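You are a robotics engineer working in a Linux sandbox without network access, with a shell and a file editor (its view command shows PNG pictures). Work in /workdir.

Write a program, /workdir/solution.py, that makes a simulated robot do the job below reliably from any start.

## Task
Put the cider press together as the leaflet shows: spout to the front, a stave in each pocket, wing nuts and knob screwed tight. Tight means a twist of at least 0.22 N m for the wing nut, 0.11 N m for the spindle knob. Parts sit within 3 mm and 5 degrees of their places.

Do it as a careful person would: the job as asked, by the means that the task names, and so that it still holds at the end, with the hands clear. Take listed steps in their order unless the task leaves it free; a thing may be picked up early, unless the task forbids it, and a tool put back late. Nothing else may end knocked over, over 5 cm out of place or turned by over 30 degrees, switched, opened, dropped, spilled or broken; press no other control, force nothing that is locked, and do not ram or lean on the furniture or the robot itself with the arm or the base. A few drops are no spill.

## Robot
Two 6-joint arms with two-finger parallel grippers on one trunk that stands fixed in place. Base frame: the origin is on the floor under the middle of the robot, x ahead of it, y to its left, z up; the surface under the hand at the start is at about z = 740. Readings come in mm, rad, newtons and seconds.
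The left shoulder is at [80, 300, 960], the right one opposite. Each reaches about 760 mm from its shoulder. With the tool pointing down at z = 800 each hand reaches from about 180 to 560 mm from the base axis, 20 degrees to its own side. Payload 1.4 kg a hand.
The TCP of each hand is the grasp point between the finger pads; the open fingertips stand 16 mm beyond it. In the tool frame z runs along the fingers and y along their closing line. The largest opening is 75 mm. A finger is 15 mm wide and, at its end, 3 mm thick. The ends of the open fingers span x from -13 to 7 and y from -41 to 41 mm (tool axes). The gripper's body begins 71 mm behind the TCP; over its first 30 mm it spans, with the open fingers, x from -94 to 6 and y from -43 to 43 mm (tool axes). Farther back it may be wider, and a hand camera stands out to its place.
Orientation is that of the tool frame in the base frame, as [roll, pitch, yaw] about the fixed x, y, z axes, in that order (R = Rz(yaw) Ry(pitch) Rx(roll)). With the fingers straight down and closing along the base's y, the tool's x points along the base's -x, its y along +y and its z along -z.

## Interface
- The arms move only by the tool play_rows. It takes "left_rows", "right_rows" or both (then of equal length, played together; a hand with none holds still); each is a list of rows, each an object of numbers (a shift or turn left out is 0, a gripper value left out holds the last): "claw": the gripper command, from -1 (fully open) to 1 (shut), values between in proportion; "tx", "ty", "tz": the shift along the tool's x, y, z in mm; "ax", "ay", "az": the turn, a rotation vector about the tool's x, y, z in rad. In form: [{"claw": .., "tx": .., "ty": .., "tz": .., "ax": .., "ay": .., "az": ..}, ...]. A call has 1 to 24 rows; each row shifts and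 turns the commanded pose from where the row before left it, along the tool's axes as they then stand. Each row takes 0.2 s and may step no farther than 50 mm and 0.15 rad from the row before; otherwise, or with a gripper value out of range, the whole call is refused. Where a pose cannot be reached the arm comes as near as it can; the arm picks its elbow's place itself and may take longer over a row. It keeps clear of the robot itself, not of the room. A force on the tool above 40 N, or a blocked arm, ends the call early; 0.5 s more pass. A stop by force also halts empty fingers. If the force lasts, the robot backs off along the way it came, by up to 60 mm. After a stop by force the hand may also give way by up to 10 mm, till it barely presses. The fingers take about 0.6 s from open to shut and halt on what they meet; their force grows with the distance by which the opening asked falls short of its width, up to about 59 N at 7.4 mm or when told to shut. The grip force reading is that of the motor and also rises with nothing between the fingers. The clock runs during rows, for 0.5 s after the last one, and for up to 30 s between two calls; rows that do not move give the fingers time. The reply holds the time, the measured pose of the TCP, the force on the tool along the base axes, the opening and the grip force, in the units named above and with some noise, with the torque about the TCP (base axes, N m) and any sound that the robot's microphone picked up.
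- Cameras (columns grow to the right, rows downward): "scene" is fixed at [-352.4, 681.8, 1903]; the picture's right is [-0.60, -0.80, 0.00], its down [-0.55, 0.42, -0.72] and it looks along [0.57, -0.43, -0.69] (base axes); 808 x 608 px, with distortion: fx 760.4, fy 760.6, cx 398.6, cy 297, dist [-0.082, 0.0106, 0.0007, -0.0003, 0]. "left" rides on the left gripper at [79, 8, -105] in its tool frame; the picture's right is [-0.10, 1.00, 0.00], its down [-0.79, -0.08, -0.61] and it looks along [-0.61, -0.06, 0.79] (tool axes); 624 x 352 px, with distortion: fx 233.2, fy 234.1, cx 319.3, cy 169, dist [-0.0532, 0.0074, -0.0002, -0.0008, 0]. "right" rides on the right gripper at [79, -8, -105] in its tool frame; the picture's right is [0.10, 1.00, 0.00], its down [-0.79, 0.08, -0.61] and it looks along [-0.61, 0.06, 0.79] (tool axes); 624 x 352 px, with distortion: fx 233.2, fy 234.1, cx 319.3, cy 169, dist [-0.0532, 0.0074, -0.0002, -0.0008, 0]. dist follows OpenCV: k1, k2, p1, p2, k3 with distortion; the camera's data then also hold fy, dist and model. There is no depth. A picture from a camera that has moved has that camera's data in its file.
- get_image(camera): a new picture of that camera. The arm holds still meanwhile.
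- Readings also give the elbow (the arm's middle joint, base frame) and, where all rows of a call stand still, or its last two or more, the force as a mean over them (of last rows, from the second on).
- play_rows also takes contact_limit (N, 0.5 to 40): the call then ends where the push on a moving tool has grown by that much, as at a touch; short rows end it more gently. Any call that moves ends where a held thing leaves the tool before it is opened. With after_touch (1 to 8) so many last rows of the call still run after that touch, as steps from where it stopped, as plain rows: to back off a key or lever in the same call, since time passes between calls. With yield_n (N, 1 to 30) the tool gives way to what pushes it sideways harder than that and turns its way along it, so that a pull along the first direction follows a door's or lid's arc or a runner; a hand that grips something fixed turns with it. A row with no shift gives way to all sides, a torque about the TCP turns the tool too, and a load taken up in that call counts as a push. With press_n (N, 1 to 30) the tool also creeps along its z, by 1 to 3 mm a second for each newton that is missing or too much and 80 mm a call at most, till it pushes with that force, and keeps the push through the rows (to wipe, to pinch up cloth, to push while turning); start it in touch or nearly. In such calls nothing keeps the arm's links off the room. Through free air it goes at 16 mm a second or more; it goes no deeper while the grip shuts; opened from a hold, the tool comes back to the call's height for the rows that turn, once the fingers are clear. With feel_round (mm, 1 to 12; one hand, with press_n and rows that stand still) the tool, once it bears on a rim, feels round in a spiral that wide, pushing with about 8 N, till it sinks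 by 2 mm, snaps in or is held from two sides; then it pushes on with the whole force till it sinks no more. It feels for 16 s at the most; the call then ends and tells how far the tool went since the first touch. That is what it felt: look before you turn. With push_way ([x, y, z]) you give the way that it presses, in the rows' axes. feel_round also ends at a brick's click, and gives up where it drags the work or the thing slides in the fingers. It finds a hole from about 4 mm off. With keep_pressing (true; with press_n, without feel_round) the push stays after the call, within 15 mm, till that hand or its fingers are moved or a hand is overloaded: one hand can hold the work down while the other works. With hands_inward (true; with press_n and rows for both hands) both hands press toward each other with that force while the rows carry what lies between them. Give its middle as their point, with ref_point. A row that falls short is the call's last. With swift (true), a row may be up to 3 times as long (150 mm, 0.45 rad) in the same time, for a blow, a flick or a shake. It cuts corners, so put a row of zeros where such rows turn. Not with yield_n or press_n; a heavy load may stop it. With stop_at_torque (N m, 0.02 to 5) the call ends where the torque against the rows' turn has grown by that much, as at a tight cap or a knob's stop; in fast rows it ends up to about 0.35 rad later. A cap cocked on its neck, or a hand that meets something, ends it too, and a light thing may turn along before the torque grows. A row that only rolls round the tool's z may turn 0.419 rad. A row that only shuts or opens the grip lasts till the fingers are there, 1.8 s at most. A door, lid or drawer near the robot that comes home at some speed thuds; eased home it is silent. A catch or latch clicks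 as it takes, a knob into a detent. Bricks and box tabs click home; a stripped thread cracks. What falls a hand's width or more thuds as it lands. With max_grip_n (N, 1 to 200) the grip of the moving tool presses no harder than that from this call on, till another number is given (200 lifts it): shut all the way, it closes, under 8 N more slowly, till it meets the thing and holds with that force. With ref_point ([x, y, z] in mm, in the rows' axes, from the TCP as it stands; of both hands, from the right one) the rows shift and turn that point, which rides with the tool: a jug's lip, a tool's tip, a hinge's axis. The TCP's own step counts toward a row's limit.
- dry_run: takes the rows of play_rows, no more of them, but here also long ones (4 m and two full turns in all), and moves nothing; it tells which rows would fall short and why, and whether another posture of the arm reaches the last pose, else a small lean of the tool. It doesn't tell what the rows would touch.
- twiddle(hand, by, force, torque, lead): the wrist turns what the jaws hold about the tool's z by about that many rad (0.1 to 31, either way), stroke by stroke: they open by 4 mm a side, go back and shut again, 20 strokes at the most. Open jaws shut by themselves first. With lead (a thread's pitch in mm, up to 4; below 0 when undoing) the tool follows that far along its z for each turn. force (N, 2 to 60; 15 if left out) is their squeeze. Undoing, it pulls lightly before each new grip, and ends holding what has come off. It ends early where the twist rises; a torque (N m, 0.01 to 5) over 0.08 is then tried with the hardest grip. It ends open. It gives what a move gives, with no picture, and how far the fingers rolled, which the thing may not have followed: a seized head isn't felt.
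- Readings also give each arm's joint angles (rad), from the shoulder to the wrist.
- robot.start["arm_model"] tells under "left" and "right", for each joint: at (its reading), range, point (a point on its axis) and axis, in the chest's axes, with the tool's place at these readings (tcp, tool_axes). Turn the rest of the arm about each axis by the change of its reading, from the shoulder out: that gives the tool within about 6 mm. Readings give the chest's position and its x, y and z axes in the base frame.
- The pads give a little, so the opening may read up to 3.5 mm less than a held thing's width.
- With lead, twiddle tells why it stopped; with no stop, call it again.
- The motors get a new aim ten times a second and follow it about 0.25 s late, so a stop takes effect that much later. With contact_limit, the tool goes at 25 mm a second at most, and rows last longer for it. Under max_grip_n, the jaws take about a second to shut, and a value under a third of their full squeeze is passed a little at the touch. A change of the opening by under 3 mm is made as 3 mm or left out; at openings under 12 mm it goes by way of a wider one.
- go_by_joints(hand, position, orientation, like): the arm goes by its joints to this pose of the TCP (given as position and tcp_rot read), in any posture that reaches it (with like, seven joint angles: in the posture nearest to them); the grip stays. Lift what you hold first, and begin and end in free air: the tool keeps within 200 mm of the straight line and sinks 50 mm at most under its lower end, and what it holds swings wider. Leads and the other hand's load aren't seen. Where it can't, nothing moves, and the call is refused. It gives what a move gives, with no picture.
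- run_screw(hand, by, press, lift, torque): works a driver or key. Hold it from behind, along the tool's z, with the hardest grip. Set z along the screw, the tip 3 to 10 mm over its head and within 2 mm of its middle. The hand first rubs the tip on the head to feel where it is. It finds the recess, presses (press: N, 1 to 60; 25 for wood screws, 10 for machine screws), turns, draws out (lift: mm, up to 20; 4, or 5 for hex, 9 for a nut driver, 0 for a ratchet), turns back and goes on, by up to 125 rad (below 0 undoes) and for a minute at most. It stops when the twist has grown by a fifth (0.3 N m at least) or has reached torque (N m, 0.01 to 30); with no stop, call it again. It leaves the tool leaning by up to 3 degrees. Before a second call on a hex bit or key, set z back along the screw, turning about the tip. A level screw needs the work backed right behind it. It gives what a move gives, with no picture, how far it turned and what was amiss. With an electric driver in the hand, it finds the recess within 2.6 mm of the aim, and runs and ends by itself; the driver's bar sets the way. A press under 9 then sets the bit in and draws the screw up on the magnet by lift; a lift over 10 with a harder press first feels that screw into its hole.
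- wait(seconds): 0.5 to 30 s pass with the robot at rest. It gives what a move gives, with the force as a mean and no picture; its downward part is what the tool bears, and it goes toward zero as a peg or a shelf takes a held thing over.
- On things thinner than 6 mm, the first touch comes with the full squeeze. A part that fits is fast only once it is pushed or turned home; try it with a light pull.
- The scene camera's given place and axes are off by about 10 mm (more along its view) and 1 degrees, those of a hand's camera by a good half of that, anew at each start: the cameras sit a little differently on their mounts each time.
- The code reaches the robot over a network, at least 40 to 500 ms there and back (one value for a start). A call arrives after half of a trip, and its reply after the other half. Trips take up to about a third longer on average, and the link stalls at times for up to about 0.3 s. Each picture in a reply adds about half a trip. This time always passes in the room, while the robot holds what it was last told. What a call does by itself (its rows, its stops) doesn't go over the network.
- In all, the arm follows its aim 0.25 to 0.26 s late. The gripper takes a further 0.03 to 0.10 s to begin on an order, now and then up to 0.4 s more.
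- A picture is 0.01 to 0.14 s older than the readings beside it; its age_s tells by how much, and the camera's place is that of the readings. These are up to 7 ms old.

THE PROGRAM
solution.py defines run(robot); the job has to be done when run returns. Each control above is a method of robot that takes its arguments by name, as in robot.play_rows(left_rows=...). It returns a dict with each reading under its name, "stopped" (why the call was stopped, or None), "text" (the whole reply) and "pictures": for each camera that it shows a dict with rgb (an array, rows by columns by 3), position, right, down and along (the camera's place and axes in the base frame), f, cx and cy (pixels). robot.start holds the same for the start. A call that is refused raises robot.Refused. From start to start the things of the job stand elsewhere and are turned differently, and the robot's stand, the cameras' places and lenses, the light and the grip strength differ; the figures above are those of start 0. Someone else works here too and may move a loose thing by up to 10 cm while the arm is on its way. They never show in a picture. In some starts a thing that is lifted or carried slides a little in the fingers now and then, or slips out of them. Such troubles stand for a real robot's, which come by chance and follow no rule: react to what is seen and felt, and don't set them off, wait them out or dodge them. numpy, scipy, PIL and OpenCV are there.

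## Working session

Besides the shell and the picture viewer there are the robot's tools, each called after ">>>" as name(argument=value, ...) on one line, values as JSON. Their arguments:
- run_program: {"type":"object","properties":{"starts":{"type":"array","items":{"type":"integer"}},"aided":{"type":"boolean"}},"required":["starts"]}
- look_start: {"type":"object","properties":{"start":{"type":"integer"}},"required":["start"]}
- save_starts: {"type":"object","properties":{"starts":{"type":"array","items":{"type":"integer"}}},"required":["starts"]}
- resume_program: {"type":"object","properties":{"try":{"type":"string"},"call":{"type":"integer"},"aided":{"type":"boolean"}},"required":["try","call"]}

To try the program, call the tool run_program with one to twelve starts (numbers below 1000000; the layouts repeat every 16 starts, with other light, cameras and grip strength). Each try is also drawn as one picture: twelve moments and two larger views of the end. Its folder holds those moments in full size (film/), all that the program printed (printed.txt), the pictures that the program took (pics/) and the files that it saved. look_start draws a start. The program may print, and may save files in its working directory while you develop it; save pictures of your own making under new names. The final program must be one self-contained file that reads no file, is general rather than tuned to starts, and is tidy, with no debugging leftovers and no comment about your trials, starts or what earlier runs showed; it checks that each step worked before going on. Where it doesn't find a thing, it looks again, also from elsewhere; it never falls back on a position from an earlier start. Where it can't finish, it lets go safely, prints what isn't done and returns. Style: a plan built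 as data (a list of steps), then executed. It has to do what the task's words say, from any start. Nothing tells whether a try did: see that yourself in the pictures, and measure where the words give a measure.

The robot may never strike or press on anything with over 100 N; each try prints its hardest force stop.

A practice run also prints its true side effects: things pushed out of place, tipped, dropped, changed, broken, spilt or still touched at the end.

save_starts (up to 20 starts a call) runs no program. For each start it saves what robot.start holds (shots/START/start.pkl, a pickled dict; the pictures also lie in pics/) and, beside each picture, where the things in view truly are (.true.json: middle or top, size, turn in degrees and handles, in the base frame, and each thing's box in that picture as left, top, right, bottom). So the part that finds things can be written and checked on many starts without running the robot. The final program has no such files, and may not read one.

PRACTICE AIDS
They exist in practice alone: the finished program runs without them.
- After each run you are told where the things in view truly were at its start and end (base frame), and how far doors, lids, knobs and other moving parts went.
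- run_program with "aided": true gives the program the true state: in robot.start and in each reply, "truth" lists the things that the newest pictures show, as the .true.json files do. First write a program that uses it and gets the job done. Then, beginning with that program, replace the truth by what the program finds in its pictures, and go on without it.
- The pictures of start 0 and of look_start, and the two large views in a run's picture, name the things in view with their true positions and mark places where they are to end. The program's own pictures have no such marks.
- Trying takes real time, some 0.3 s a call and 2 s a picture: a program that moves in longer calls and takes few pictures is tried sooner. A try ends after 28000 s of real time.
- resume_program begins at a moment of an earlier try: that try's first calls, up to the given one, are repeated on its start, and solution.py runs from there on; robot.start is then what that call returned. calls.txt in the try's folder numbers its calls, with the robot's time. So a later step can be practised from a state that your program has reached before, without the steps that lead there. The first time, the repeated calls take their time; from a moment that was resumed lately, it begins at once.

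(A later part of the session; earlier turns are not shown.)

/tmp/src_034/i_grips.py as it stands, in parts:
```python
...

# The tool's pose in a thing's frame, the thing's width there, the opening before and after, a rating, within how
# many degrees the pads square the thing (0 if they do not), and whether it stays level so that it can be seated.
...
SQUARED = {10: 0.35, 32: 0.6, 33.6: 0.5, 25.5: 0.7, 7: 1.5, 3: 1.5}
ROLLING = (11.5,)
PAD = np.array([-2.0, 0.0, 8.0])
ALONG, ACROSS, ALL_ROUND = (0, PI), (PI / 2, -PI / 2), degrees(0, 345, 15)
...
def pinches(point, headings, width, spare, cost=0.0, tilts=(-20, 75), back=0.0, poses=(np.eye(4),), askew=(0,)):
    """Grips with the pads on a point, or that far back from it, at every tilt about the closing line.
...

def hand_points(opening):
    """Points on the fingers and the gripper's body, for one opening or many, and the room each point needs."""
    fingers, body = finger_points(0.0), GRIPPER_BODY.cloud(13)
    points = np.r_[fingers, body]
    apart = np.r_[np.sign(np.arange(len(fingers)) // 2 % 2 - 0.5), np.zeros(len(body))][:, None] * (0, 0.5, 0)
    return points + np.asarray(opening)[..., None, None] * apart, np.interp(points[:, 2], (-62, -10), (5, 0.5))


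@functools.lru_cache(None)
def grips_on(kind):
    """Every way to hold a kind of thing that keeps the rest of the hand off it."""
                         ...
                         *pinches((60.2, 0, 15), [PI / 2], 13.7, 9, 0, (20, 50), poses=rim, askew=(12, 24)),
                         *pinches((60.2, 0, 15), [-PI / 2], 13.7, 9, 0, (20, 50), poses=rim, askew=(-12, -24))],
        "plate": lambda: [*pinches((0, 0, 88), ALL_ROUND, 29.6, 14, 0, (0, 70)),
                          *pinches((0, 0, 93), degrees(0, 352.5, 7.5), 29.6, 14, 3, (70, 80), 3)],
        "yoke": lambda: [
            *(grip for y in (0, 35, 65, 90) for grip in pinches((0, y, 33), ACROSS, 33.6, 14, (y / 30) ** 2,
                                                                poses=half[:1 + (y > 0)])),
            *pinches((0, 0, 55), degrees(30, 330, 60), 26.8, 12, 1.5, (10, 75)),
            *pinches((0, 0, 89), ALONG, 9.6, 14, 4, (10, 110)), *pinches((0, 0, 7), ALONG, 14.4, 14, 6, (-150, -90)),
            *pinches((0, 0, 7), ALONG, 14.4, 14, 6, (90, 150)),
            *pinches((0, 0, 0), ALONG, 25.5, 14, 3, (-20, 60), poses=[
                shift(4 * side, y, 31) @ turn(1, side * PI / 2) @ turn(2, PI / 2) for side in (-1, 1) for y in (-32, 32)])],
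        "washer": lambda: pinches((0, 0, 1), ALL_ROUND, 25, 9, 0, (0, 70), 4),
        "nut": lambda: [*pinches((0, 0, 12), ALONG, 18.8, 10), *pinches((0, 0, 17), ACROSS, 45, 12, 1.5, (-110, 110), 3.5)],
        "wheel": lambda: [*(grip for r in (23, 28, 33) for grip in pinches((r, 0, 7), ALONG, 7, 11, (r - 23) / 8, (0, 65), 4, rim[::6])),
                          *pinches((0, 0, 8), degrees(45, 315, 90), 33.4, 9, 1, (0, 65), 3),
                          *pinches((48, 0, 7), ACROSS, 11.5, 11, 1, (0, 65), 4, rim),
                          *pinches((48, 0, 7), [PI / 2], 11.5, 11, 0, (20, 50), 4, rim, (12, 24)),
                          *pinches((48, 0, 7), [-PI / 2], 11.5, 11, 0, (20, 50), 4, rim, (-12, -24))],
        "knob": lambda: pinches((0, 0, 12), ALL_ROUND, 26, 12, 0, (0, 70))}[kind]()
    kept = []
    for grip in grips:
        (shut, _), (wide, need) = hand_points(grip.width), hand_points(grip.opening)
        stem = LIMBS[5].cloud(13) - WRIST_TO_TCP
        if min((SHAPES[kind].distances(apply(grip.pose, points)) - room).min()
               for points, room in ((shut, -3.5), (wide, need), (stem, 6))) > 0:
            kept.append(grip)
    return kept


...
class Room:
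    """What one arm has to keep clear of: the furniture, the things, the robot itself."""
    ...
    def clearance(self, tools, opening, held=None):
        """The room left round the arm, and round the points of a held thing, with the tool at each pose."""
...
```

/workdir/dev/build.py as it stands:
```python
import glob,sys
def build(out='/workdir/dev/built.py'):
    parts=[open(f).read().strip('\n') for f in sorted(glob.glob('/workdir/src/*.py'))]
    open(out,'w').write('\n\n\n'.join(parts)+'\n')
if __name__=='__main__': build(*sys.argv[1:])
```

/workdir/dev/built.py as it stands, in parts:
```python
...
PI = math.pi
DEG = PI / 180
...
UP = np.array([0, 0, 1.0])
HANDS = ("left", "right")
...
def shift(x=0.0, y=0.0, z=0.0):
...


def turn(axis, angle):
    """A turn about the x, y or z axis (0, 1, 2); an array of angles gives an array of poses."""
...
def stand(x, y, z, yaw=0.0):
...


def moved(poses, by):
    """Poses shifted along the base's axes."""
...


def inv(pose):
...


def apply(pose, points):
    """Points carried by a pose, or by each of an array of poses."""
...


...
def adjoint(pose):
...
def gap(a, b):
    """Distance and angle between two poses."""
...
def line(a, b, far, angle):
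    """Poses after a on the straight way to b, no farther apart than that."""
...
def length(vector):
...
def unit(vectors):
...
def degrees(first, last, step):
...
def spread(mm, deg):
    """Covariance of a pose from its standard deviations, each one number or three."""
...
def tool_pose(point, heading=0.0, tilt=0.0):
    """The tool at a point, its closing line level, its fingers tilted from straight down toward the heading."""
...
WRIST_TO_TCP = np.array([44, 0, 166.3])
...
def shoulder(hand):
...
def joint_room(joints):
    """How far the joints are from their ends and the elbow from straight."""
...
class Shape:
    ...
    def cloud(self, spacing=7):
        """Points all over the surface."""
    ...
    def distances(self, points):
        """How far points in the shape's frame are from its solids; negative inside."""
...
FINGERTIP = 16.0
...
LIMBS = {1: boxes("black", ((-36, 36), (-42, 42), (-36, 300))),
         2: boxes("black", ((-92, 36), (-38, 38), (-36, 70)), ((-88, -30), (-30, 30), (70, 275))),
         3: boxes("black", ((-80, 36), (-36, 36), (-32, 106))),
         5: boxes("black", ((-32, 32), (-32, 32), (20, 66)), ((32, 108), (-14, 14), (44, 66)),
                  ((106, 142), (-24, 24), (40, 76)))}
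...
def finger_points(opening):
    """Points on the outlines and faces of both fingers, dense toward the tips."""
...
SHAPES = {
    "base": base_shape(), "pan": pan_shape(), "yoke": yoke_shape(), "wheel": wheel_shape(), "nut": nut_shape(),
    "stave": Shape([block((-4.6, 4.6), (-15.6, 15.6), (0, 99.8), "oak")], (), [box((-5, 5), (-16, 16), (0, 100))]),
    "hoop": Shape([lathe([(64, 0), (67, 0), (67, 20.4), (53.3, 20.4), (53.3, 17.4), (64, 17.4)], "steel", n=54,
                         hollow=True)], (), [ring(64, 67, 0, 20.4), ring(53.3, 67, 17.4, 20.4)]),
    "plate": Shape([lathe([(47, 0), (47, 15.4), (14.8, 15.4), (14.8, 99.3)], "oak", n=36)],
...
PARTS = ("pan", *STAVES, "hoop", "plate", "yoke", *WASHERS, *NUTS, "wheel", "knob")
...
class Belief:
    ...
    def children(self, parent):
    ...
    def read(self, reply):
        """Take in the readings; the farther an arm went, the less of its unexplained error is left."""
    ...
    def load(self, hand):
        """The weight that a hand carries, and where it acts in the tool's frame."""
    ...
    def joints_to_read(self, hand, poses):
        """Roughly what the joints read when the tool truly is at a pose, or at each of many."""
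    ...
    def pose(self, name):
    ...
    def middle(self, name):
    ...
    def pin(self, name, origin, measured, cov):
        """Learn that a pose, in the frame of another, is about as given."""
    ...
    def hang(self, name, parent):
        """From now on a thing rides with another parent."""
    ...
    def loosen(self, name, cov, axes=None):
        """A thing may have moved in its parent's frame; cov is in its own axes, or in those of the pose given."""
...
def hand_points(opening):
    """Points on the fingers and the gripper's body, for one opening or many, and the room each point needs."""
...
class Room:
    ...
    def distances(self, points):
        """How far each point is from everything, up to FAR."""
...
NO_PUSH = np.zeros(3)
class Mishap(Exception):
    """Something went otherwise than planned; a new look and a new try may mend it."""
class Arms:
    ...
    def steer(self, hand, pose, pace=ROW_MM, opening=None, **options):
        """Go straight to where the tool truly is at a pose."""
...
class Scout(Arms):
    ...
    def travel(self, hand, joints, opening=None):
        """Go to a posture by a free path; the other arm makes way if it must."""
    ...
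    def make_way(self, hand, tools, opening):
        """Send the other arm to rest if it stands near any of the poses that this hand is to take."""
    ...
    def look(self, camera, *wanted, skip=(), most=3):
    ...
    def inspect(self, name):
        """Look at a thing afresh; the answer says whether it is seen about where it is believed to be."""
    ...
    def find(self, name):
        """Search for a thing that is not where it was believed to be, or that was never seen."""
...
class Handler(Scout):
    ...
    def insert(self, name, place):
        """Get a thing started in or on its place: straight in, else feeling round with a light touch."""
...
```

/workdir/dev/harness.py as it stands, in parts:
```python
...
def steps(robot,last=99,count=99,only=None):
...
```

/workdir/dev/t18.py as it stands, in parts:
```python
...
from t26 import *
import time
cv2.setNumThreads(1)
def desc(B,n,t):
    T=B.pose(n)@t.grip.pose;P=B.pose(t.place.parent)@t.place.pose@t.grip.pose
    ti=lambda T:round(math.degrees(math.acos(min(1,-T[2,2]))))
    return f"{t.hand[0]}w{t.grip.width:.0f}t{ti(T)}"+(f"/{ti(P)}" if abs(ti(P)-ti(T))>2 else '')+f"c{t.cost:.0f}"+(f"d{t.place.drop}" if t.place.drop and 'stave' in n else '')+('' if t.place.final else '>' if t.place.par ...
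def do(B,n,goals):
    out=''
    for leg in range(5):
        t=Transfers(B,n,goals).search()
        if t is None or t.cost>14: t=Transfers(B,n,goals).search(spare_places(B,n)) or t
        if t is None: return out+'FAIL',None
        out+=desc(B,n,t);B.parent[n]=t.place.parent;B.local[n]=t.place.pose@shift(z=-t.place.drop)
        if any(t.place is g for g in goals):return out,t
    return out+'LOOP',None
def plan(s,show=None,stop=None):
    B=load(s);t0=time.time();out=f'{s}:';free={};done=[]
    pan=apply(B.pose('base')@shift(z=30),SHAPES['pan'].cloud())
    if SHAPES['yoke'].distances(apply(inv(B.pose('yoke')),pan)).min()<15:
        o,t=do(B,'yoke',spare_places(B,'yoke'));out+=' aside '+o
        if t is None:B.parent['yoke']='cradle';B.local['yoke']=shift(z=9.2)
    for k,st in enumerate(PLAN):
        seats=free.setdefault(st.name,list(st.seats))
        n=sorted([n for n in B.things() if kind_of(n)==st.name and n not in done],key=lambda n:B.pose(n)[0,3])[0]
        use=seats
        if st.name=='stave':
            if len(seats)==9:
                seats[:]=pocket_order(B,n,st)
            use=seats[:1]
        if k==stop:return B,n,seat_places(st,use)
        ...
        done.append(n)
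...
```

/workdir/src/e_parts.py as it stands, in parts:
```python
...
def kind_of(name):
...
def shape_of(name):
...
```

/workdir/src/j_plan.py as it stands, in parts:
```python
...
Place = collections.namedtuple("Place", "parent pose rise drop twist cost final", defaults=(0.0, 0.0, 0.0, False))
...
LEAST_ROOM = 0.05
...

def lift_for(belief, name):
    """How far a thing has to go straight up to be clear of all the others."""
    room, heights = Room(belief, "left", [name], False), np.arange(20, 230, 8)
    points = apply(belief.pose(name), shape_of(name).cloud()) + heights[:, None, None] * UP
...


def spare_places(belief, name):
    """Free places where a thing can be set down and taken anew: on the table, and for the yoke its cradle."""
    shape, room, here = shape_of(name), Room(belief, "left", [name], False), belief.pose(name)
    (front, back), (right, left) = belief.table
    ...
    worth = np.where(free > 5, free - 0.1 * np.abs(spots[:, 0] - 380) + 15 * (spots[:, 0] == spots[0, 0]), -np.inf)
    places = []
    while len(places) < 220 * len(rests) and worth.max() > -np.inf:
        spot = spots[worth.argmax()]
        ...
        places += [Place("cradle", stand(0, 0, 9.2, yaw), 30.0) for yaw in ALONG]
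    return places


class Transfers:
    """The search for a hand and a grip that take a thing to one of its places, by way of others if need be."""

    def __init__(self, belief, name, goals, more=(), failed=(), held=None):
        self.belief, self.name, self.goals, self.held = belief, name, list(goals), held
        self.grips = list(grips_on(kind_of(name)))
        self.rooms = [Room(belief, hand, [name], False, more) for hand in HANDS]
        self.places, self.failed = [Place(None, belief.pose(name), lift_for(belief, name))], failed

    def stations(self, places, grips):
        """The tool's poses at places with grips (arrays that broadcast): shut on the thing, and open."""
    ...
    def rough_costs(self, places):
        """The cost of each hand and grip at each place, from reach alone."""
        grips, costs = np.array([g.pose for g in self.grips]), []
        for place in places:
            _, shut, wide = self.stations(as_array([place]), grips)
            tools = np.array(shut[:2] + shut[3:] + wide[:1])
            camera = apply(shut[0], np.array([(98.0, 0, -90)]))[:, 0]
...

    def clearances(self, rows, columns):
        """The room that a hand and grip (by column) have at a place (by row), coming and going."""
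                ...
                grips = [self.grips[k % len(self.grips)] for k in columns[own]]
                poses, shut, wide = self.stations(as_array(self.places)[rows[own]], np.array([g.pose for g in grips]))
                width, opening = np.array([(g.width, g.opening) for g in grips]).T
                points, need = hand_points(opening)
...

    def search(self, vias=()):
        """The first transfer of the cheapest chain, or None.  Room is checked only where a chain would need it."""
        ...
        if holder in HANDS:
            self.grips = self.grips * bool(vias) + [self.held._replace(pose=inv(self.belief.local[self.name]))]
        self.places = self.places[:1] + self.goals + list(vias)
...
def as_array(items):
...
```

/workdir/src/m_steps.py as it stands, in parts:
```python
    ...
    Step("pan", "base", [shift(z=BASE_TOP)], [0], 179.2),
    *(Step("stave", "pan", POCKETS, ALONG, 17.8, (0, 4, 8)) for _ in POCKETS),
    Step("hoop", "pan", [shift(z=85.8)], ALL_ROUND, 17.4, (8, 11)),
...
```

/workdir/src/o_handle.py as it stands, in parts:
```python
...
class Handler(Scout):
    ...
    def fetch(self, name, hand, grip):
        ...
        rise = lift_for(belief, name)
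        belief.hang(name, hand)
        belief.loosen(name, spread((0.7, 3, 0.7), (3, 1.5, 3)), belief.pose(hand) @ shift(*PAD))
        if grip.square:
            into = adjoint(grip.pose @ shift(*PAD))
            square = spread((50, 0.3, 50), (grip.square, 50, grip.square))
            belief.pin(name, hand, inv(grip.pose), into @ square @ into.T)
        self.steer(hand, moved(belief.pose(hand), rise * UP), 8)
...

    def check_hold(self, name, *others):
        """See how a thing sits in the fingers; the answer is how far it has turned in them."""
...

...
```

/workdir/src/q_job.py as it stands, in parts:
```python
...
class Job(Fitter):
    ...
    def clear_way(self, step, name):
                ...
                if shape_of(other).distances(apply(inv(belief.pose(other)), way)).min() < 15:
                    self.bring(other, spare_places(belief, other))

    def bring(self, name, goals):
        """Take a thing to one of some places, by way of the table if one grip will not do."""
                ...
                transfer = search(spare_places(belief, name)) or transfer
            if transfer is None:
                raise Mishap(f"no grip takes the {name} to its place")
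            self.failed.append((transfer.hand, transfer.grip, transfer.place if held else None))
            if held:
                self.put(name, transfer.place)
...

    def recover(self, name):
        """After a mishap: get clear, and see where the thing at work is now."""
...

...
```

```bash
cd /workdir; cat > dev/why.py <<'E'
import sys;sys.path.insert(0,'dev')
from t18 import *
np.set_printoptions(precision=2)
def why(B,n,goals,more=(),top=2):
    T=Transfers(B,n,goals,more);T.places=T.places[:1]+T.goals;C=T.rough_costs(T.places);G=len(T.grips)
    print(n,'at',B.pose(n)[:3,3].round(),'rise',T.places[0].rise,'goal',(B.pose(goals[0].parent)@goals[0].pose)[:3,3].round(),'grips',G,'reach start',np.isfinite(C[0]).reshape(2,-1).sum(1),'goal',np.isfinite(C[1:]).any(0).reshape(2,-1).sum(1),'both',(np.isfinite(C[0])&np.isfinite(C[1:]).any(0)).reshape(2,-1).sum(1))
    for lab,rows in (('start',[0]),('goal',range(1,len(C)))):
        e=np.array([(r,c) for r in rows for c in np.flatnonzero(np.isfinite(C[r]))])
        if not len(e):continue
        e=e[np.random.default_rng(0).permutation(len(e))[:900]];cl=np.concatenate([T.clearances(*x.T) for x in np.array_split(e,10) if len(x)])
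        tilts=sorted({('lr'[c//G],T.grips[c%G].width,round(math.degrees(math.acos(min(1,-(B.pose(T.places[r].parent)@T.places[r].pose@T.grips[c%G].pose)[2,2]))))) for (r,c),x in zip(e,cl) if x>0})
        print(' ',lab,'ok',(cl>0).sum(),'of',len(cl),[(k,[x[2] for x in v][::max(1,len(v)-1)]) for k,v in ((k,list(v)) for k,v in itertools.groupby(tilts,lambda x:x[:2]))])
        for k in np.argsort(-cl)[:top if not tilts else 0]:
            r,c=e[k];g=T.grips[c%G];room=T.rooms[c//G];poses,shut,wide=T.stations(as_array([T.places[r]]),g.pose[None]);res=[]
            for nm,tools,o in (('shut',shut,g.width),('wide',wide,g.opening)):
                for j,tool in enumerate(tools):
                    pts,need=hand_points(o);pts=np.r_[pts,LIMBS[5].cloud(13)-WRIST_TO_TCP];need=np.r_[need,np.full(len(pts)-len(need),4)];W=apply(tool[0],pts);d=room.distances(W)-need;i=d.argmin();res.append((round(float(d[i]),1),nm,j,pts[i].round().tolist(),(W[i]-B.pose('base')[:3,3]).round().tolist()))
            print('    %.1f'%cl[k],HANDS[c//G],'w',g.width,'toolz',shut[0][0][:3,2].round(2),'drop',T.places[r].drop,min(res))
if __name__=='__main__':
    for a in sys.argv[1:]:
        s,k=a.split(':');print('==',a)
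        if k=='a':B=load(int(s));why(B,'yoke',spare_places(B,'yoke'))
        else:
            if int(k)>9: import t18;t18.pocket_order=lambda B,n,st:list(st.seats)
            why(*plan(int(s),['none'],int(k)))
E
timeout 570 python dev/why.py 1:5 1:6 4:3 5:2 5:3 9:3 14:3 1:12 4:12 5:a 6:a 9:a 13:a 12:12 13:12 1:14 11:14 4:10 5:17 9:17
```

```text
== 1:5
stave 5 at [323. 320. 746.] rise 28.0 goal [452. -55. 768.] grips 240 reach start [114  12] goal [130 200] both [43 12]
  start ok 109 of 126 [(('l', 10), [0, 40]), (('l', 32), [0, 60]), (('r', 32), [50, 75])]
  goal ok 37 of 900 [(('l', 10), [50, 70]), (('r', 10), [50, 70]), (('r', 32), [5])]
== 1:6
stave 6 at [354. 187. 746.] rise 28.0 goal [486. -36. 768.] grips 240 reach start [118  22] goal [ 44 174] both [18 22]
  start ok 129 of 140 [(('l', 10), [0, 65]), (('l', 32), [0, 45]), (('r', 32), [25, 75])]
  goal ok 14 of 640 [(('r', 10), [10, 20])]
== 4:3
stave 3 at [394. 250. 746.] rise 28.0 goal [601. -51. 768.] grips 240 reach start [120  16] goal [32 66] both [ 0 16]
  start ok 134 of 136 [(('l', 10), [0, 65]), (('l', 32), [0, 45]), (('r', 32), [40, 75])]
  goal ok 0 of 290 []
    -0.8 right w 10 toolz [ 0.    0.94 -0.34] drop 8 (-0.8, 'wide', 2, [7.0, 44.0, -91.0], [11.0, -104.0, 164.0])
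    -0.8 right w 10 toolz [ 0.    0.94 -0.34] drop 8 (-0.8, 'wide', 2, [7.0, 44.0, -91.0], [11.0, -104.0, 164.0])
== 5:2
stave 4 at [446. 383. 746.] rise 28.0 goal [651.  97. 768.] grips 240 reach start [124   0] goal [32  4] both [8 0]
  start ok 123 of 124 [(('l', 10), [0, 75]), (('l', 32), [0, 50])]
  goal ok 0 of 108 []
    -1.3 left w 32 toolz [ 0.82 -0.   -0.57] drop 8 (-1.3, 'wide', 1, [6.0, -23.0, 10.0], [50.0, -23.0, 124.0])
    -1.3 left w 32 toolz [ 0.82 -0.   -0.57] drop 8 (-1.3, 'wide', 1, [6.0, -23.0, 10.0], [50.0, -23.0, 124.0])
== 5:3
stave 3 at [451. 349. 746.] rise 28.0 goal [638. 133. 768.] grips 240 reach start [124   0] goal [84 12] both [32  0]
  start ok 123 of 124 [(('l', 10), [0, 75]), (('l', 32), [0, 45])]
  goal ok 0 of 288 []
    -1.3 left w 32 toolz [ 0.63  0.53 -0.57] drop 8 (-1.3, 'wide', 1, [6.0, -23.0, 10.0], [53.0, 15.0, 124.0])
    -1.3 left w 32 toolz [ 0.63  0.53 -0.57] drop 8 (-1.3, 'wide', 1, [6.0, -23.0, 10.0], [53.0, 15.0, 124.0])
== 9:3
stave 3 at [410. 263. 746.] rise 28.0 goal [595.   0. 768.] grips 240 reach start [123  14] goal [56 56] both [18 14]
  start ok 135 of 137 [(('l', 10), [0, 70]), (('l', 32), [0, 60]), (('r', 32), [45, 75])]
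  goal ok 0 of 336 []
    -0.8 left w 10 toolz [-0.01 -0.94 -0.34] drop 8 (-0.8, 'wide', 2, [7.0, -44.0, -91.0], [13.0, 104.0, 164.0])
    -0.8 left w 10 toolz [-0.01 -0.94 -0.34] drop 8 (-0.8, 'wide', 2, [7.0, -44.0, -91.0], [13.0, 104.0, 164.0])
== 14:3
stave 3 at [315. 428. 746.] rise 28.0 goal [459.  91. 768.] grips 240 reach start [118   0] goal [180 118] both [79  0]
  start ok 90 of 118 [(('l', 10), [0, 30]), (('l', 32), [0, 55])]
  goal ok 184 of 890 [(('l', 10), [50, 75]), (('r', 10), [50, 75])]
== 1:12
yoke at [643.  -3. 756.] rise 20.0 goal [443.  -0. 898.] grips 472 reach start [1 2] goal [206 204] both [0 0]
  start ok 0 of 3 []
    -14.0 right w 14.4 toolz [ 0.71 -0.   -0.71] drop 0.0 (-14.0, 'wide', 2, [98.0, -10.0, -105.0], [54.0, -12.0, 35.0])
    -16.4 right w 14.4 toolz [ 0.77 -0.01 -0.64] drop 0.0 (-16.4, 'shut', 0, [98.0, 10.0, -105.0], [57.0, 7.0, 12.0])
  goal ok 340 of 410 [(('l', 9.6), [35, 100]), (('l', 25.5), [90]), (('l', 26.8), [25, 75]), (('l', 33.6), [10, 75]), (('r', 9.6), [30, 95]), (('r', 25.5), [90]), (('r', 26.8), [20, 75]), (('r', 33.6), [5, 75])]
== 4:12
yoke at [682. -52. 749.] rise 20.0 goal [545. -51. 898.] grips 472 reach start [38 42] goal [150 130] both [38 34]
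  start ok 0 of 80 []
    -8.6 right w 26.8 toolz [ 0.61  0.35 -0.71] drop 0.0 (-8.6, 'wide', 3, [58.0, 14.0, -102.0], [17.0, -53.0, 122.0])
    -9.3 right w 26.8 toolz [ 0.66  0.38 -0.64] drop 0.0 (-9.3, 'wide', 2, [7.0, 44.0, -67.0], [56.0, 4.0, 114.0])
  goal ok 278 of 280 [(('l', 9.6), [55, 100]), (('l', 25.5), [90]), (('l', 26.8), [45, 75]), (('l', 33.6), [55, 75]), (('r', 9.6), [40, 100]), (('r', 25.5), [90]), (('r', 26.8), [30, 75]), (('r', 33.6), [45, 75])]
== 5:a
yoke at [749. 181. 741.] rise 20.0 goal [ 458. -510.  740.] grips 472 reach start [19  0] goal [248 412] both [14  0]
  start ok 0 of 19 []
    -8.1 left w 33.6 toolz [ 0.63 -0.05 -0.77] drop 0.0 (-8.1, 'wide', 0, [7.0, 10.0, -101.0], [0.0, 107.0, 165.0])
    -9.4 left w 33.6 toolz [ 0.7  -0.06 -0.71] drop 0.0 (-9.4, 'shut', 0, [73.0, 10.0, -90.0], [1.0, 104.0, 55.0])
  goal ok 367 of 900 [(('l', 9.6), [30, 80]), (('l', 26.8), [30, 65]), (('l', 33.6), [10, 55]), (('r', 9.6), [15, 80]), (('r', 26.8), [10, 70]), (('r', 33.6), [0, 55])]
== 6:a
yoke at [651. 129. 770.] rise 20.0 goal [ 358. -500.  740.] grips 472 reach start [ 45 142] goal [ 70 444] both [  3 141]
  start ok 0 of 187 []
    -2.1 left w 26.8 toolz [ 0.4  -0.   -0.92] drop 0.0 (-2.1, 'wide', 0, [-94.0, -44.0, -101.0], [6.0, -93.0, 155.0])
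    -7.4 left w 25.5 toolz [ 0.59 -0.35 -0.73] drop 0.0 (-5.5, 'wide', 0, [73.0, 24.0, -90.0], [-0.0, 96.0, 108.0])
  goal ok 369 of 900 [(('l', 9.6), [35, 70]), (('r', 9.6), [0, 80]), (('r', 14.4), [10, 45]), (('r', 25.5), [5, 50]), (('r', 26.8), [20, 65]), (('r', 33.6), [0, 55])]
== 9:a
yoke at [679. -22. 746.] rise 60.0 goal [ 398. -520.  740.] grips 472 reach start [46 29] goal [192 408] both [42 27]
  start ok 0 of 75 []
    -8.7 right w 33.6 toolz [ 0.4   0.26 -0.88] drop 0.0 (-8.7, 'wide', 2, [17.0, 12.0, -100.0], [-1.0, -99.0, 137.0])
    -8.8 right w 33.6 toolz [ 0.52  0.34 -0.78] drop 0.0 (-8.8, 'shut', 0, [17.0, 12.0, -122.0], [-1.0, -99.0, 131.0])
  goal ok 598 of 900 [(('l', 9.6), [40, 80]), (('l', 26.8), [40, 65]), (('l', 33.6), [20, 55]), (('r', 9.6), [10, 80]), (('r', 26.8), [10, 65]), (('r', 33.6), [0, 55])]
== 13:a
yoke at [668.  30. 746.] rise 20.0 goal [ 408. -520.  740.] grips 472 reach start [46 24] goal [338 410] both [44 23]
  start ok 0 of 70 []
    -4.4 left w 26.8 toolz [ 0.51 -0.55 -0.66] drop 0.0 (-4.4, 'wide', 0, [84.0, -10.0, -126.0], [-3.0, 95.0, 132.0])
    -5.2 left w 26.8 toolz [ 0.47 -0.51 -0.72] drop 0.0 (-5.2, 'wide', 0, [98.0, -10.0, -126.0], [-7.0, 99.0, 136.0])
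  goal ok 601 of 900 [(('l', 9.6), [15, 80]), (('l', 26.8), [15, 65]), (('l', 33.6), [0, 55]), (('r', 9.6), [10, 80]), (('r', 26.8), [15, 65]), (('r', 33.6), [0, 55])]
== 12:12
yoke at [712. -22. 740.] rise 20.0 goal [494.  52. 898.] grips 472 reach start [14 13] goal [182 156] both [ 7 10]
  start ok 0 of 27 []
    -9.6 right w 33.6 toolz [ 0.62  0.16 -0.77] drop 0.0 (-9.6, 'shut', 1, [84.0, 24.0, -126.0], [2.0, -104.0, 100.0])
    -9.7 right w 33.6 toolz [ 0.55  0.14 -0.82] drop 0.0 (-9.7, 'wide', 2, [84.0, 24.0, -90.0], [-1.0, -104.0, 73.0])
  goal ok 338 of 338 [(('l', 9.6), [35, 100]), (('l', 25.5), [90]), (('l', 26.8), [25, 75]), (('l', 33.6), [15, 75]), (('r', 9.6), [50, 100]), (('r', 25.5), [90]), (('r', 26.8), [40, 75]), (('r', 33.6), [40, 75])]
== 13:12
yoke at [680.  58. 749.] rise 20.0 goal [543.  57. 898.] grips 472 reach start [41 36] goal [134 146] both [34 36]
  start ok 0 of 77 []
    -8.3 left w 26.8 toolz [ 0.61 -0.35 -0.71] drop 0.0 (-8.3, 'shut', 0, [58.0, -14.0, -122.0], [13.0, 55.0, 114.0])
    -9.1 left w 9.6 toolz [ 0.71  0.   -0.71] drop 0.0 (-9.1, 'wide', 3, [84.0, -10.0, -90.0], [-3.0, -10.0, 130.0])
  goal ok 278 of 280 [(('l', 9.6), [40, 100]), (('l', 25.5), [90]), (('l', 26.8), [30, 75]), (('l', 33.6), [45, 75]), (('r', 9.6), [55, 100]), (('r', 25.5), [90]), (('r', 26.8), [45, 75]), (('r', 33.6), [60, 75])]
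== 1:14
washer 1 at [281.  25. 754.] rise 20.0 goal [ 443. -102.  947.] grips 360 reach start [177 178] goal [192 288] both [ 72 131]
  start ok 10 of 355 [(('l', 25), [0, 10]), (('r', 25), [5, 10])]
  goal ok 216 of 900 [(('l', 25), [35, 45]), (('r', 25), [15, 45])]
== 11:14
washer 2 at [324. -17. 754.] rise 36.0 goal [ 443. -102.  947.] grips 360 reach start [178 176] goal [192 288] both [ 73 128]
  start ok 4 of 354 [(('l', 25), [50]), (('r', 25), [50])]
  goal ok 200 of 900 [(('l', 25), [35, 45]), (('r', 25), [15, 45])]
== 4:10
hoop at [767. 157. 740.] rise 20.0 goal [545. -51. 859.] grips 960 reach start [13  0] goal [288 576] both [0 0]
  start ok 0 of 13 []
    -1.5 left w 13.7 toolz [ 0.7   0.17 -0.7 ] drop 0.0 (-1.5, 'wide', 1, [4.0, 17.0, 16.0], [177.0, 264.0, -1.0])
    -1.6 left w 13.7 toolz [ 0.63  0.34 -0.7 ] drop 0.0 (-1.6, 'wide', 1, [4.0, 17.0, 16.0], [164.0, 251.0, -1.0])
  goal ok 313 of 900 [(('l', 13.7), [30, 55]), (('r', 13.7), [0, 55])]
== 5:17
wheel at [ 732. -150.  740.] rise 20.0 goal [595.  97. 977.] grips 784 reach start [0 6] goal [36  0] both [0 0]
  start ok 0 of 6 []
    -6.2 right w 11.5 toolz [ 0.48  0.37 -0.79] drop 0.0 (-6.2, 'wide', 1, [4.0, 17.0, 16.0], [78.0, -232.0, -6.0])
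    -6.7 right w 11.5 toolz [ 0.49  0.52 -0.7 ] drop 0.0 (-6.7, 'wide', 1, [4.0, 17.0, 16.0], [79.0, -231.0, -6.0])
  goal ok 28 of 36 [(('l', 7), [40, 50]), (('l', 33.4), [45, 60])]
== 9:17
wheel at [ 652. -204.  740.] rise 20.0 goal [539.   1. 977.] grips 784 reach start [  0 115] goal [40 40] both [0 6]
  start ok 10 of 115 [(('r', 7), [20, 25]), (('r', 11.5), [25]), (('r', 33.4), [30])]
  goal ok 64 of 80 [(('l', 7), [40, 50]), (('l', 33.4), [40, 60]), (('r', 7), [40, 50]), (('r', 33.4), [40, 60])]
```

```bash
cd /workdir; python - <<'E'
def sub(p,a,b,n=1):
    s=open(p).read();assert s.count(a)>=1,(p,a);open(p,'w').write(s.replace(a,b) if n==0 else s.replace(a,b,n))
p='src/i_grips.py'
sub(p,'''            *pinches((0, 0, 89), ALONG, 9.6, 14, 4, (10, 110)), ''','''            *pinches((0, 0, 89), ALONG + ACROSS, 9.6, 14, 4, (10, 110)),
            *pinches((0, 0, 77.5), degrees(0, 352.5, 7.5), 22, 14, 6, (20, 90)),
            *pinches((0, 0, 99.5), degrees(0, 352.5, 7.5), 7.4, 14, 7, (20, 90), 3),
            ''')
sub(p,'ROLLING = (11.5,)','ROLLING = (11.5, 22, 7.4)')
sub('src/m_steps.py','17.8, (0, 4, 8))','17.8, (0, 4, 8, 12))')
E
python dev/build.py; timeout 570 python dev/why.py 1:12 4:12 5:a 6:a 9:a 13:a 12:12 13:12 2>&1 | grep -v "goal ok"; cat > /tmp/t.py <<'E'
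import sys;sys.path.insert(0,'dev')
from why import *
B,n,g=plan(9,['none'],17)
V=spare_places(B,n);print(len(V),sorted({tuple(v.pose[:2,3].round()) for v in V}))
T=Transfers(B,n,g);print(T.search(V));C=T.rough_costs(T.places);G=len(T.grips)
ok=[]
for r in range(1,5):
    c=np.flatnonzero(np.isfinite(C[r]));ok+=list(c[T.clearances(np.full(len(c),r),c)>0])
ok=sorted(set(ok));print([(c//G,T.grips[c%G].width,round(math.degrees(math.acos(-T.grips[c%G].pose[2,2])))) for c in ok])
e=np.argwhere(np.isfinite(C[5:][:,ok]));print(len(e));cl=T.clearances(e[:600,0]+5,np.array(ok)[e[:600,1]]);print(np.sort(cl)[::-1][:20])
E
python /tmp/t.py
```

```text
== 1:12
yoke at [643.  -3. 756.] rise 20.0 goal [443.  -0. 898.] grips 1812 reach start [1 2] goal [218 218] both [0 0]
  start ok 0 of 3 []
    -14.0 right w 14.4 toolz [ 0.71 -0.   -0.71] drop 0.0 (-14.0, 'wide', 2, [98.0, -10.0, -105.0], [54.0, -12.0, 35.0])
    -16.4 right w 14.4 toolz [ 0.77 -0.01 -0.64] drop 0.0 (-16.4, 'shut', 0, [98.0, 10.0, -105.0], [57.0, 7.0, 12.0])
== 4:12
yoke at [682. -52. 749.] rise 20.0 goal [545. -51. 898.] grips 1812 reach start [143 258] goal [150 132] both [38 34]
  start ok 14 of 401 [(('l', 7.4), [75]), (('r', 7.4), [50, 75]), (('r', 22), [55, 60])]
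== 5:a
yoke at [749. 181. 741.] rise 20.0 goal [ 458. -510.  740.] grips 1812 reach start [62  0] goal [1284 1684] both [51  0]
  start ok 17 of 62 [(('l', 7.4), [60, 86]), (('l', 22), [66, 71])]
== 6:a
yoke at [651. 129. 770.] rise 20.0 goal [ 358. -500.  740.] grips 1812 reach start [220 278] goal [ 726 1737] both [ 42 277]
  start ok 4 of 498 [(('l', 22), [23, 45])]
== 9:a
yoke at [679. -22. 746.] rise 60.0 goal [ 398. -520.  740.] grips 1812 reach start [168 144] goal [ 990 1666] both [142 134]
  start ok 57 of 312 [(('l', 7.4), [59, 75]), (('l', 22), [59, 64]), (('r', 7.4), [53, 84]), (('r', 22), [54, 69])]
== 13:a
yoke at [668.  30. 746.] rise 20.0 goal [ 408. -520.  740.] grips 1812 reach start [219 109] goal [1588 1656] both [211  98]
  start ok 79 of 328 [(('l', 7.4), [43, 85]), (('l', 22), [43, 63]), (('r', 7.4), [63, 79]), (('r', 22), [64, 69])]
== 12:12
yoke at [712. -22. 740.] rise 20.0 goal [494.  52. 898.] grips 1812 reach start [68 62] goal [192 160] both [ 7 12]
  start ok 37 of 130 [(('l', 7.4), [65, 75]), (('r', 7.4), [60, 85]), (('r', 22), [60, 75])]
== 13:12
yoke at [680.  58. 749.] rise 20.0 goal [543.  57. 898.] grips 1812 reach start [259 137] goal [138 146] both [34 36]
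  start ok 15 of 396 [(('l', 7.4), [50, 75]), (('l', 22), [55, 60]), (('r', 7.4), [70, 75])]
234 [(np.float64(393.0), np.float64(-520.0)), (np.float64(393.0), np.float64(-400.0)), (np.float64(393.0), np.float64(-280.0)), (np.float64(393.0), np.float64(-160.0)), (np.float64(393.0), np.float64(470.0)), (np.float64(483.0), np.float64(-460.0)), (np.float64(483.0), np.float64(-340.0)), (np.float64(513.0), np.float64(440.0)), (np.float64(543.0), np.float64(-250.0)), (np.float64(573.0), np.float64(-520.0)), (np.float64(573.0), np.float64(-400.0)), (np.float64(603.0), np.float64(380.0)), (np.float64(603.0), np.float64(500.0))]
None
[(np.int64(0), 7, 40), (np.int64(0), 7, 45), (np.int64(0), 7, 50), (np.int64(0), 7, 40), (np.int64(0), 7, 45), (np.int64(0), 7, 50), (np.int64(0), 7, 40), (np.int64(0), 7, 45), (np.int64(0), 7, 50), (np.int64(0), 7, 40), (np.int64(0), 7, 45), (np.int64(0), 7, 50), (np.int64(0), 33.4, 40), (np.int64(0), 33.4, 45), (np.int64(0), 33.4, 50), (np.int64(0), 33.4, 55), (np.int64(0), 33.4, 60), (np.int64(0), 33.4, 40), (np.int64(0), 33.4, 45), (np.int64(0), 33.4, 50), (np.int64(0), 33.4, 55), (np.int64(0), 33.4, 60), (np.int64(0), 33.4, 40), (np.int64(0), 33.4, 45), (np.int64(0), 33.4, 50), (np.int64(0), 33.4, 55), (np.int64(0), 33.4, 60), (np.int64(0), 33.4, 40), (np.int64(0), 33.4, 45), (np.int64(0), 33.4, 50), (np.int64(0), 33.4, 55), (np.int64(0), 33.4, 60), (np.int64(1), 7, 40), (np.int64(1), 7, 45), (np.int64(1), 7, 50), (np.int64(1), 7, 40), (np.int64(1), 7, 45), (np.int64(1), 7, 50), (np.int64(1), 7, 40), (np.int64(1), 7, 45), (np.int64(1), 7, 50), (np.int64(1), 7, 40), (np.int64(1), 7, 45), (np.int64(1), 7, 50), (np.int64(1), 33.4, 40), (np.int64(1), 33.4, 45), (np.int64(1), 33.4, 50), (np.int64(1), 33.4, 55), (np.int64(1), 33.4, 60), (np.int64(1), 33.4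, 40), (np.int64(1), 33.4, 45), (np.int64(1), 33.4, 50), (np.int64(1), 33.4, 55), (np.int64(1), 33.4, 60), (np.int64(1), 33.4, 40), (np.int64(1), 33.4, 45), (np.int64(1), 33.4, 50), (np.int64(1), 33.4, 55), (np.int64(1), 33.4, 60), (np.int64(1), 33.4, 40), (np.int64(1), 33.4, 45), (np.int64(1), 33.4, 50), (np.int64(1), 33.4, 55), (np.int64(1), 33.4, 60)]
2534
[-0.19 -0.19 -0.19 -0.19 -0.19 -0.19 -0.19 -0.19 -0.19 -0.19 -0.19 -0.19 -0.19 -0.19 -0.19 -0.19 -0.19 -0.19 -0.19 -0.19]
```

```bash
cd /workdir; python - <<'E'
def sub(p,a,b,n=1):
    s=open(p).read();assert s.count(a)>=1,(p,a);open(p,'w').write(s.replace(a,b) if n==0 else s.replace(a,b,n))
p='src/i_grips.py';s=open(p).read()
a=s.index('# The tool\'s pose in a thing');b=s.index('def hand_points')
s=s[:a]+'''# The tool's pose in a thing's frame as the fingers close and once the pads have squared the thing, its width there,
# the opening before and after, a rating, within how many degrees the pads square it (0 if they do not), and
# whether it keeps still enough in them to be seated.
Grip = collections.namedtuple("Grip", "pose settled width opening cost square firm")
PAD = np.array([-2.0, 0.0, 8.0])
ALONG, ACROSS, ALL_ROUND = (0, PI), (PI / 2, -PI / 2), degrees(0, 345, 15)
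FAR = 40.0


def pinches(point, headings, width, spare, cost=0.0, tilts=(-20, 75), back=0.0, poses=(np.eye(4),), square=0.0,
            firm=True, leans=(0,)):
    """Grips with the pads on a point, or that far back from it, at every tilt about the closing line.

    Leaning ones meet the thing's faces at an angle and turn it as they close, which gives some more reach.
    """
    grips = []
    for pose, heading, lean in itertools.product(poses, headings, leans):
        for tilt in degrees(*tilts, 5 if firm and not lean else 10):
            tools = (pose @ stand(*point, heading) @ turn(0, np.array([lean * DEG, 0])) @ tool_pose((0, 0, 0), 0, tilt)
                     @ shift(*-PAD - back * UP))
            grips.append(Grip(*tools, width, width + spare + abs(lean) / 4,
                              cost + min(abs(tilt - 0.3), 1) + (6 + abs(lean) / 4 if lean else 0), square, firm))
    return grips


'''+s[b:]
a=s.index('@functools.lru_cache(None)\ndef grips_on');b=s.index('    kept = []')
s=s[:a]+'''def yoke_grips():
    half, fine = turn(2, np.array(ALONG)), degrees(0, 352.5, 7.5)
    for y in (0, 35, 65, 90):
        yield from pinches((0, y, 33), ACROSS, 33.6, 14, (y / 30) ** 2, poses=half[:1 + (y > 0)], square=0.5)
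    for y in (-85, -60, -32, 32, 60, 85):
        sides = [shift(6.5 * side, y, 31) @ turn(1, side * PI / 2) @ turn(2, PI / 2) for side in (-1, 1)]
        yield from pinches((0, 0, 0), ALONG, 25.5, 14, 2 + (y / 30) ** 2, (-20, 60), poses=sides, square=0.7,
                           firm=abs(y) < 70, leans=(0, -15, 15, -30, 30))
    yield from pinches((0, 0, 55), degrees(30, 330, 60), 26.8, 12, 1.5, (10, 75))
    yield from pinches((0, 0, 89), ALONG + ACROSS, 9.6, 14, 4, (10, 110))
    yield from pinches((0, 0, 77.5), fine, 22, 14, 6, (20, 90), firm=False)
    yield from pinches((0, 0, 99.5), fine, 7.4, 14, 7, (20, 90), 3, firm=False)


@functools.lru_cache(None)
def grips_on(kind):
    """Every way to hold a kind of thing that keeps the rest of the hand off it."""
    rim, half = turn(2, ALL_ROUND), turn(2, np.array(ALONG))
    grips = {
        "pan": lambda: pinches((78.5, 0, 15), ACROSS, 3, 11, 0, (-20, 55), 0, turn(2, degrees(0, 350, 10)), 1.5),
        "stave": lambda: [*pinches((0, 0, 87), ACROSS, 10, 12, square=0.35),
                          *pinches((0, 0, 88), ALONG, 32, 9, 1, square=0.6),
                          *pinches((0, 0, 93), ACROSS, 10, 8, 2, back=3, square=0.35),
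                          *pinches((0, 0, 94), ALONG, 32, 6, 3, back=3, square=0.6),
                          *pinches((0, 7, 93), ACROSS, 10, 8, 2.5, back=3, poses=half, square=0.35)],
        "hoop": lambda: pinches((60.2, 0, 17), ACROSS, 13.7, 9, 0, (0, 55), poses=rim),
        "plate": lambda: [*pinches((0, 0, 88), ALL_ROUND, 29.6, 14, 0, (0, 70)),
                          *pinches((0, 0, 93), degrees(0, 352.5, 7.5), 29.6, 14, 3, (70, 80), 3)],
        "yoke": yoke_grips,
        "washer": lambda: pinches((0, 0, 1), ALL_ROUND, 25, 9, 0, (0, 70), 4),
        "nut": lambda: [*pinches((0, 0, 12), ALONG, 18.8, 10),
                        *pinches((0, 0, 17), ACROSS, 45, 12, 1.5, (-110, 110), 3.5)],
        "wheel": lambda: [*pinches((23, 0, 7), ALONG, 7, 11, 0.5, (0, 65), 4, rim[::6], 1.5),
                          *pinches((29, 0, 7), ALONG, 7, 11, 1.5, (0, 65), 4, rim[::6], 1.5),
                          *pinches((0, 0, 8), degrees(45, 315, 90), 33.4, 9, 0, (0, 65), 3),
                          *pinches((48, 0, 7), ACROSS, 11.5, 11, 5, (0, 60), 4, rim, firm=False)],
        "knob": lambda: pinches((0, 0, 12), ALL_ROUND, 26, 12, 0, (0, 70))}[kind]()
'''+s[b:]
s=s.replace('''        (shut, _), (wide, need) = hand_points(grip.width), hand_points(grip.opening)
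        stem = LIMBS[5].cloud(13) - WRIST_TO_TCP
        if min((SHAPES[kind].distances(apply(grip.pose, points)) - room).min()
               for points, room in ((shut, -3.5), (wide, need), (stem, 6))) > 0:
''','''        (shut, _), (wide, need) = hand_points(grip.width), hand_points(grip.opening)
        stem = LIMBS[5].cloud(13) - WRIST_TO_TCP
        checks = (grip.settled, shut, -3.5), (grip.pose, wide, need), (grip.pose, stem, 6), (grip.settled, stem, 6)
        if all((SHAPES[kind].distances(apply(tool, points)) > room).all() for tool, points, room in checks):
''')
open(p,'w').write(s)
p='src/j_plan.py'
sub(p,'''        grips, costs = np.array([g.pose for g in self.grips]), []
        for place in places:
            _, shut, wide = self.stations(as_array([place]), grips)
''','''        closing, settled = np.array([g[:2] for g in self.grips]).transpose(1, 0, 2, 3)
        costs = []
        for place in places:
            _, shut, wide = self.stations(as_array([place]), settled if costs else closing)
''')
sub(p,'''                poses, shut, wide = self.stations(as_array(self.places)[rows[own]], np.array([g.pose for g in grips]))
''','''                holds = np.array([grip.settled if row else grip.pose for grip, row in zip(grips, rows[own])])
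                poses, shut, wide = self.stations(as_array(self.places)[rows[own]], holds)
''')
sub(p,"[self.held._replace(pose=inv(self.belief.local[self.name]))]","[self.held._replace(settled=inv(self.belief.local[self.name]))]")
sub(p,'failed=(), held=None):','failed=(), held=None, without=()):')
sub(p,'Room(belief, hand, [name], False, more)','Room(belief, hand, [name, *without], False, more)')
sub(p,'''    return places


class Transfers''','''    if name == "wheel" and "rack" in belief.local and not belief.children("rack"):
        places += [Place("rack", stand(0, y, 25.5, yaw), 25.0, cost=1.5) for y in (-25, 25) for yaw in degrees(0, 75, 15)]
    return places


def find_hook(belief, name):
    """A hand, a pose of its shut fingers just inside a ring's near rim, and the pull that brings the ring nearer."""
    pose, shape, (radius, height), best = belief.pose(name), shape_of(name), HOOKS[kind_of(name)], []
    for hand in HANDS:
        room, toward = Room(belief, hand, [name], False), shoulder(hand) - pose[:3, 3]
        for aside, far in itertools.product(degrees(-50, 50, 10), (90, 60)):
            spot = stand(*pose[:3, 3], math.atan2(toward[1], toward[0]) + aside)
            pull = far * spot[:3, 0]
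            swept = apply(pose, shape.cloud()) + np.linspace(0.2, 1, 5)[:, None, None] * pull + 5 * UP
            if room.distances(swept).min() < 4:
                continue
            tools = np.array([spot @ tool_pose((radius - inset, 0, height), PI, tilt) @ turn(2, roll) @ shift(z=-FINGERTIP)
                              for inset in (0, 6) for tilt in degrees(25, 50, 5) for roll in (0, *ACROSS)])
            stations = np.array([tools, moved(tools, 25 * UP), moved(tools, pull)])
            reach = joint_room(belief.joints_to_read(hand, stations)).min(0) - LEAST_ROOM
            past = shape.distances(apply(inv(pose) @ tools, finger_points(0.0)).reshape(-1, 3)).reshape(len(tools), -1)
            clear = np.minimum(room.clearance(stations, 0).min(0), past.min(1) - 2)
            best += [(far / 30 - abs(aside) + min(clear[k], 2) + min(10 * reach[k], 1.5) - 4 * tools[k, 2, 2], hand,
                      tools[k], pull) for k in np.flatnonzero((reach > 0) & (clear > 0))]
    return max(best, key=lambda item: item[0])[1:] if best else None


class Transfers''')
sub(p,'''

def lift_for(''','''# Where a fingertip hooks into a ring: how far from its middle, and how high.
HOOKS = {"hoop": (34, 9), "wheel": (31, 4), "pan": (50, 24)}


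def lift_for(''')
sub(p,', "pan": (50, 24)','')
p='src/o_handle.py'
sub(p,'''        belief.hang(name, hand)
''','''        belief.hang(name, hand)
        belief.local[name] = belief.local[name] @ grip.pose @ inv(grip.settled)
''')
sub(p,'''            into = adjoint(grip.pose @ shift(*PAD))
''','''            into = adjoint(grip.settled @ shift(*PAD))
''')
sub(p,"belief.pin(name, hand, inv(grip.pose), into","belief.pin(name, hand, inv(grip.settled), into")
sub(p,'''    def check_hold(''','''    def drag(self, name, hand, tool, pull):
        """Pull a ring nearer with the shut fingers hooked inside its rim."""
        belief, hook = self.belief, inv(self.belief.pose(name)) @ tool
        self.make_way(hand, [tool, moved(tool, pull)], 0)
        self.travel(hand, belief.joints_to_read(hand, moved(tool, 25 * UP)), 0)
        if not self.look(hand, name).fits[name].good:
            raise Mishap(f"the {name} is not where it was")
        self.steer(hand, belief.pose(name) @ hook, 8)
        self.steer(hand, moved(belief.pose(name) @ hook, pull), 8, push=NO_PUSH)
        belief.local[name] = moved(belief.local[name], pull * (1 - 10 / length(pull)))
        belief.loosen(name, spread((8, 8, 0), (0, 0, 15)))
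        self.steer(hand, moved(belief.pose(hand), 35 * UP - 8 * unit(pull)), 12)

    def check_hold(''')
p='src/q_job.py'
sub(p,'''            if transfer is None:
                raise Mishap(f"no grip takes the {name} to its place")
''','''            if transfer is None:
                self.open_up(name, goals)
                continue
''')
sub(p,'''    def recover(''','''    def open_up(self, name, goals):
        """No grip will do: move aside a loose part that is in the hand's way, or pull the thing nearer."""
        belief = self.belief
        if belief.parent[name] not in HANDS:
            near = {other: length(belief.middle(other) - belief.middle(name)) - shape_of(other).radius
                    for other in belief.children(None) if other in PARTS and other != name}
            for other in sorted((other for other in near if near[other] < 120), key=near.get):
                if Transfers(belief, name, goals, without=[other]).search(spare_places(belief, name)):
                    self.bring(other, spare_places(belief, other, belief.middle(name)))
                    self.at_work = name
                    return
            if kind_of(name) in HOOKS and (hook := find_hook(belief, name)):
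                self.drag(name, *hook)
                return self.inspect(name) or self.find(name)
        raise Mishap(f"no grip takes the {name} to its place")

    def recover(''')
sub(p,'self.bring(other, spare_places(belief, other))','self.bring(other, spare_places(belief, other, belief.middle(step.on)))')
p='src/j_plan.py'
sub(p,'''def spare_places(belief, name):
    """Free places where a thing can be set down and taken anew: on the table, and for the yoke its cradle."""
''','''def spare_places(belief, name, shun=None):
    """Free places where a thing can be set down and taken anew, if need be well away from a point.

    They are on the table; the yoke also has its cradle, and the wheel the empty rack.
    """
''')
sub(p,'''    places = []
    while''','''    if shun is not None:
        worth[np.linalg.norm(spots - shun, axis=1) < 160 + shape.radius] = -np.inf
    places = []
    while''')
p='dev/t18.py'
sub(p,'''        if t is None: return out+'FAIL',None
''','''        if t is None:
            near={o:length(B.middle(o)-B.middle(n))-shape_of(o).radius for o in B.children(None) if o in PARTS and o!=n}
            for o in sorted((o for o in near if near[o]<120),key=near.get):
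                if Transfers(B,n,goals,without=[o]).search(spare_places(B,n)):out+=f'[{o} '+do(B,o,spare_places(B,o,B.middle(n)))[0]+']';break
            else:
                h=kind_of(n) in HOOKS and find_hook(B,n)
                if not h:return out+'FAIL',None
                out+='[drag %s t%.0f %.0f]'%(h[0],math.degrees(math.acos(-h[1][2,2])),length(h[2]));B.local[n]=moved(B.local[n],h[2]*(1-10/length(h[2])))
            continue
''')
sub(p,"spare_places(B,'yoke'))","spare_places(B,'yoke',B.middle('base')))")
sub(p,"t.place.pose@t.grip.pose","t.place.pose@t.grip.settled")
sub(p,"""f"{t.hand[0]}w{t.grip.width:.0f}t""","""f"{t.hand[0]}w{t.grip.width:.0f}{'L' if gap(t.grip.pose,t.grip.settled)[1]>.01 else ''}t""")
sub(p,"plan(s)\n","plan(s,os.environ.get('ONLY','').split() or None)\n")
sub(p,"import time","import time,os")
sub(p,"            if len(seats)==9:","            if len(seats)==9 and (not show or 'stave' in show or stop):")
E
python dev/build.py; (python dev/t18.py 0 1 2 3 4 5 6 7 > /tmp/f1.txt 2>&1 &) ; timeout 578 python dev/t18.py 8 9 10 11 12 13 14 15 > /tmp/f2.txt 2>&1; cat /tmp/f1.txt /tmp/f2.txt | sed 's/  */ /g'
```

```text
Traceback (most recent call last):
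 File "/workdir/dev/t18.py", line 48, in <module>
 for s in map(int,sys.argv[1:]):plan(s,os.environ.get('ONLY','').split() or None)
 ~~~~^^^^^^^^^^^^^^^^^^^^^^^^^^^^^^^^^^^^^^^^^^^^^
 File "/workdir/dev/t18.py", line 42, in plan
 else:o,t=do(B,n,seat_places(st,use));out+=f' {n[:2] if st.name!="stave" else ""} '+o
 ~~^^^^^^^^^^^^^^^^^^^^^^^^^
 File "/workdir/dev/t18.py", line 12, in do
 t=Transfers(B,n,goals).search()
 File "/workdir/dev/built.py", line 1486, in search
 costs, rows = self.rough_costs(self.places), np.arange(len(self.places))
 ~~~~~~~~~~~~~~~~^^^^^^^^^^^^^
 File "/workdir/dev/built.py", line 1461, in rough_costs
 return np.array(costs).reshape(len(places), 2 * len(grips))
 ^^^^^
NameError: name 'grips' is not defined. Did you mean: 'self.grips'?
Traceback (most recent call last):
 File "/workdir/dev/t18.py", line 48, in <module>
 for s in map(int,sys.argv[1:]):plan(s,os.environ.get('ONLY','').split() or None)
 ~~~~^^^^^^^^^^^^^^^^^^^^^^^^^^^^^^^^^^^^^^^^^^^^^
 File "/workdir/dev/t18.py", line 42, in plan
 else:o,t=do(B,n,seat_places(st,use));out+=f' {n[:2] if st.name!="stave" else ""} '+o
 ~~^^^^^^^^^^^^^^^^^^^^^^^^^
 File "/workdir/dev/t18.py", line 12, in do
 t=Transfers(B,n,goals).search()
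 File "/workdir/dev/built.py", line 1486, in search
 costs, rows = self.rough_costs(self.places), np.arange(len(self.places))
 ~~~~~~~~~~~~~~~~^^^^^^^^^^^^^
 File "/workdir/dev/built.py", line 1461, in rough_costs
 return np.array(costs).reshape(len(places), 2 * len(grips))
 ^^^^^
NameError: name 'grips' is not defined. Did you mean: 'self.grips'?
```

```bash
cd /workdir; sed -i 's/return np.array(costs).reshape(len(places), 2 \* len(grips))/return np.array(costs)/' src/j_plan.py; python dev/build.py; cp dev/built.py /tmp/built_copy.py; (python dev/t18.py 1 4 5 6 9 11 12 13 14 2 7 15 > /tmp/f1.txt 2>&1 &) ; cat > solution.py <<'E'
import sys;sys.path.insert(0,'/workdir/dev')
from harness import *
def run(robot): steps(robot,last=11)
E
```

```text
(no output)
```

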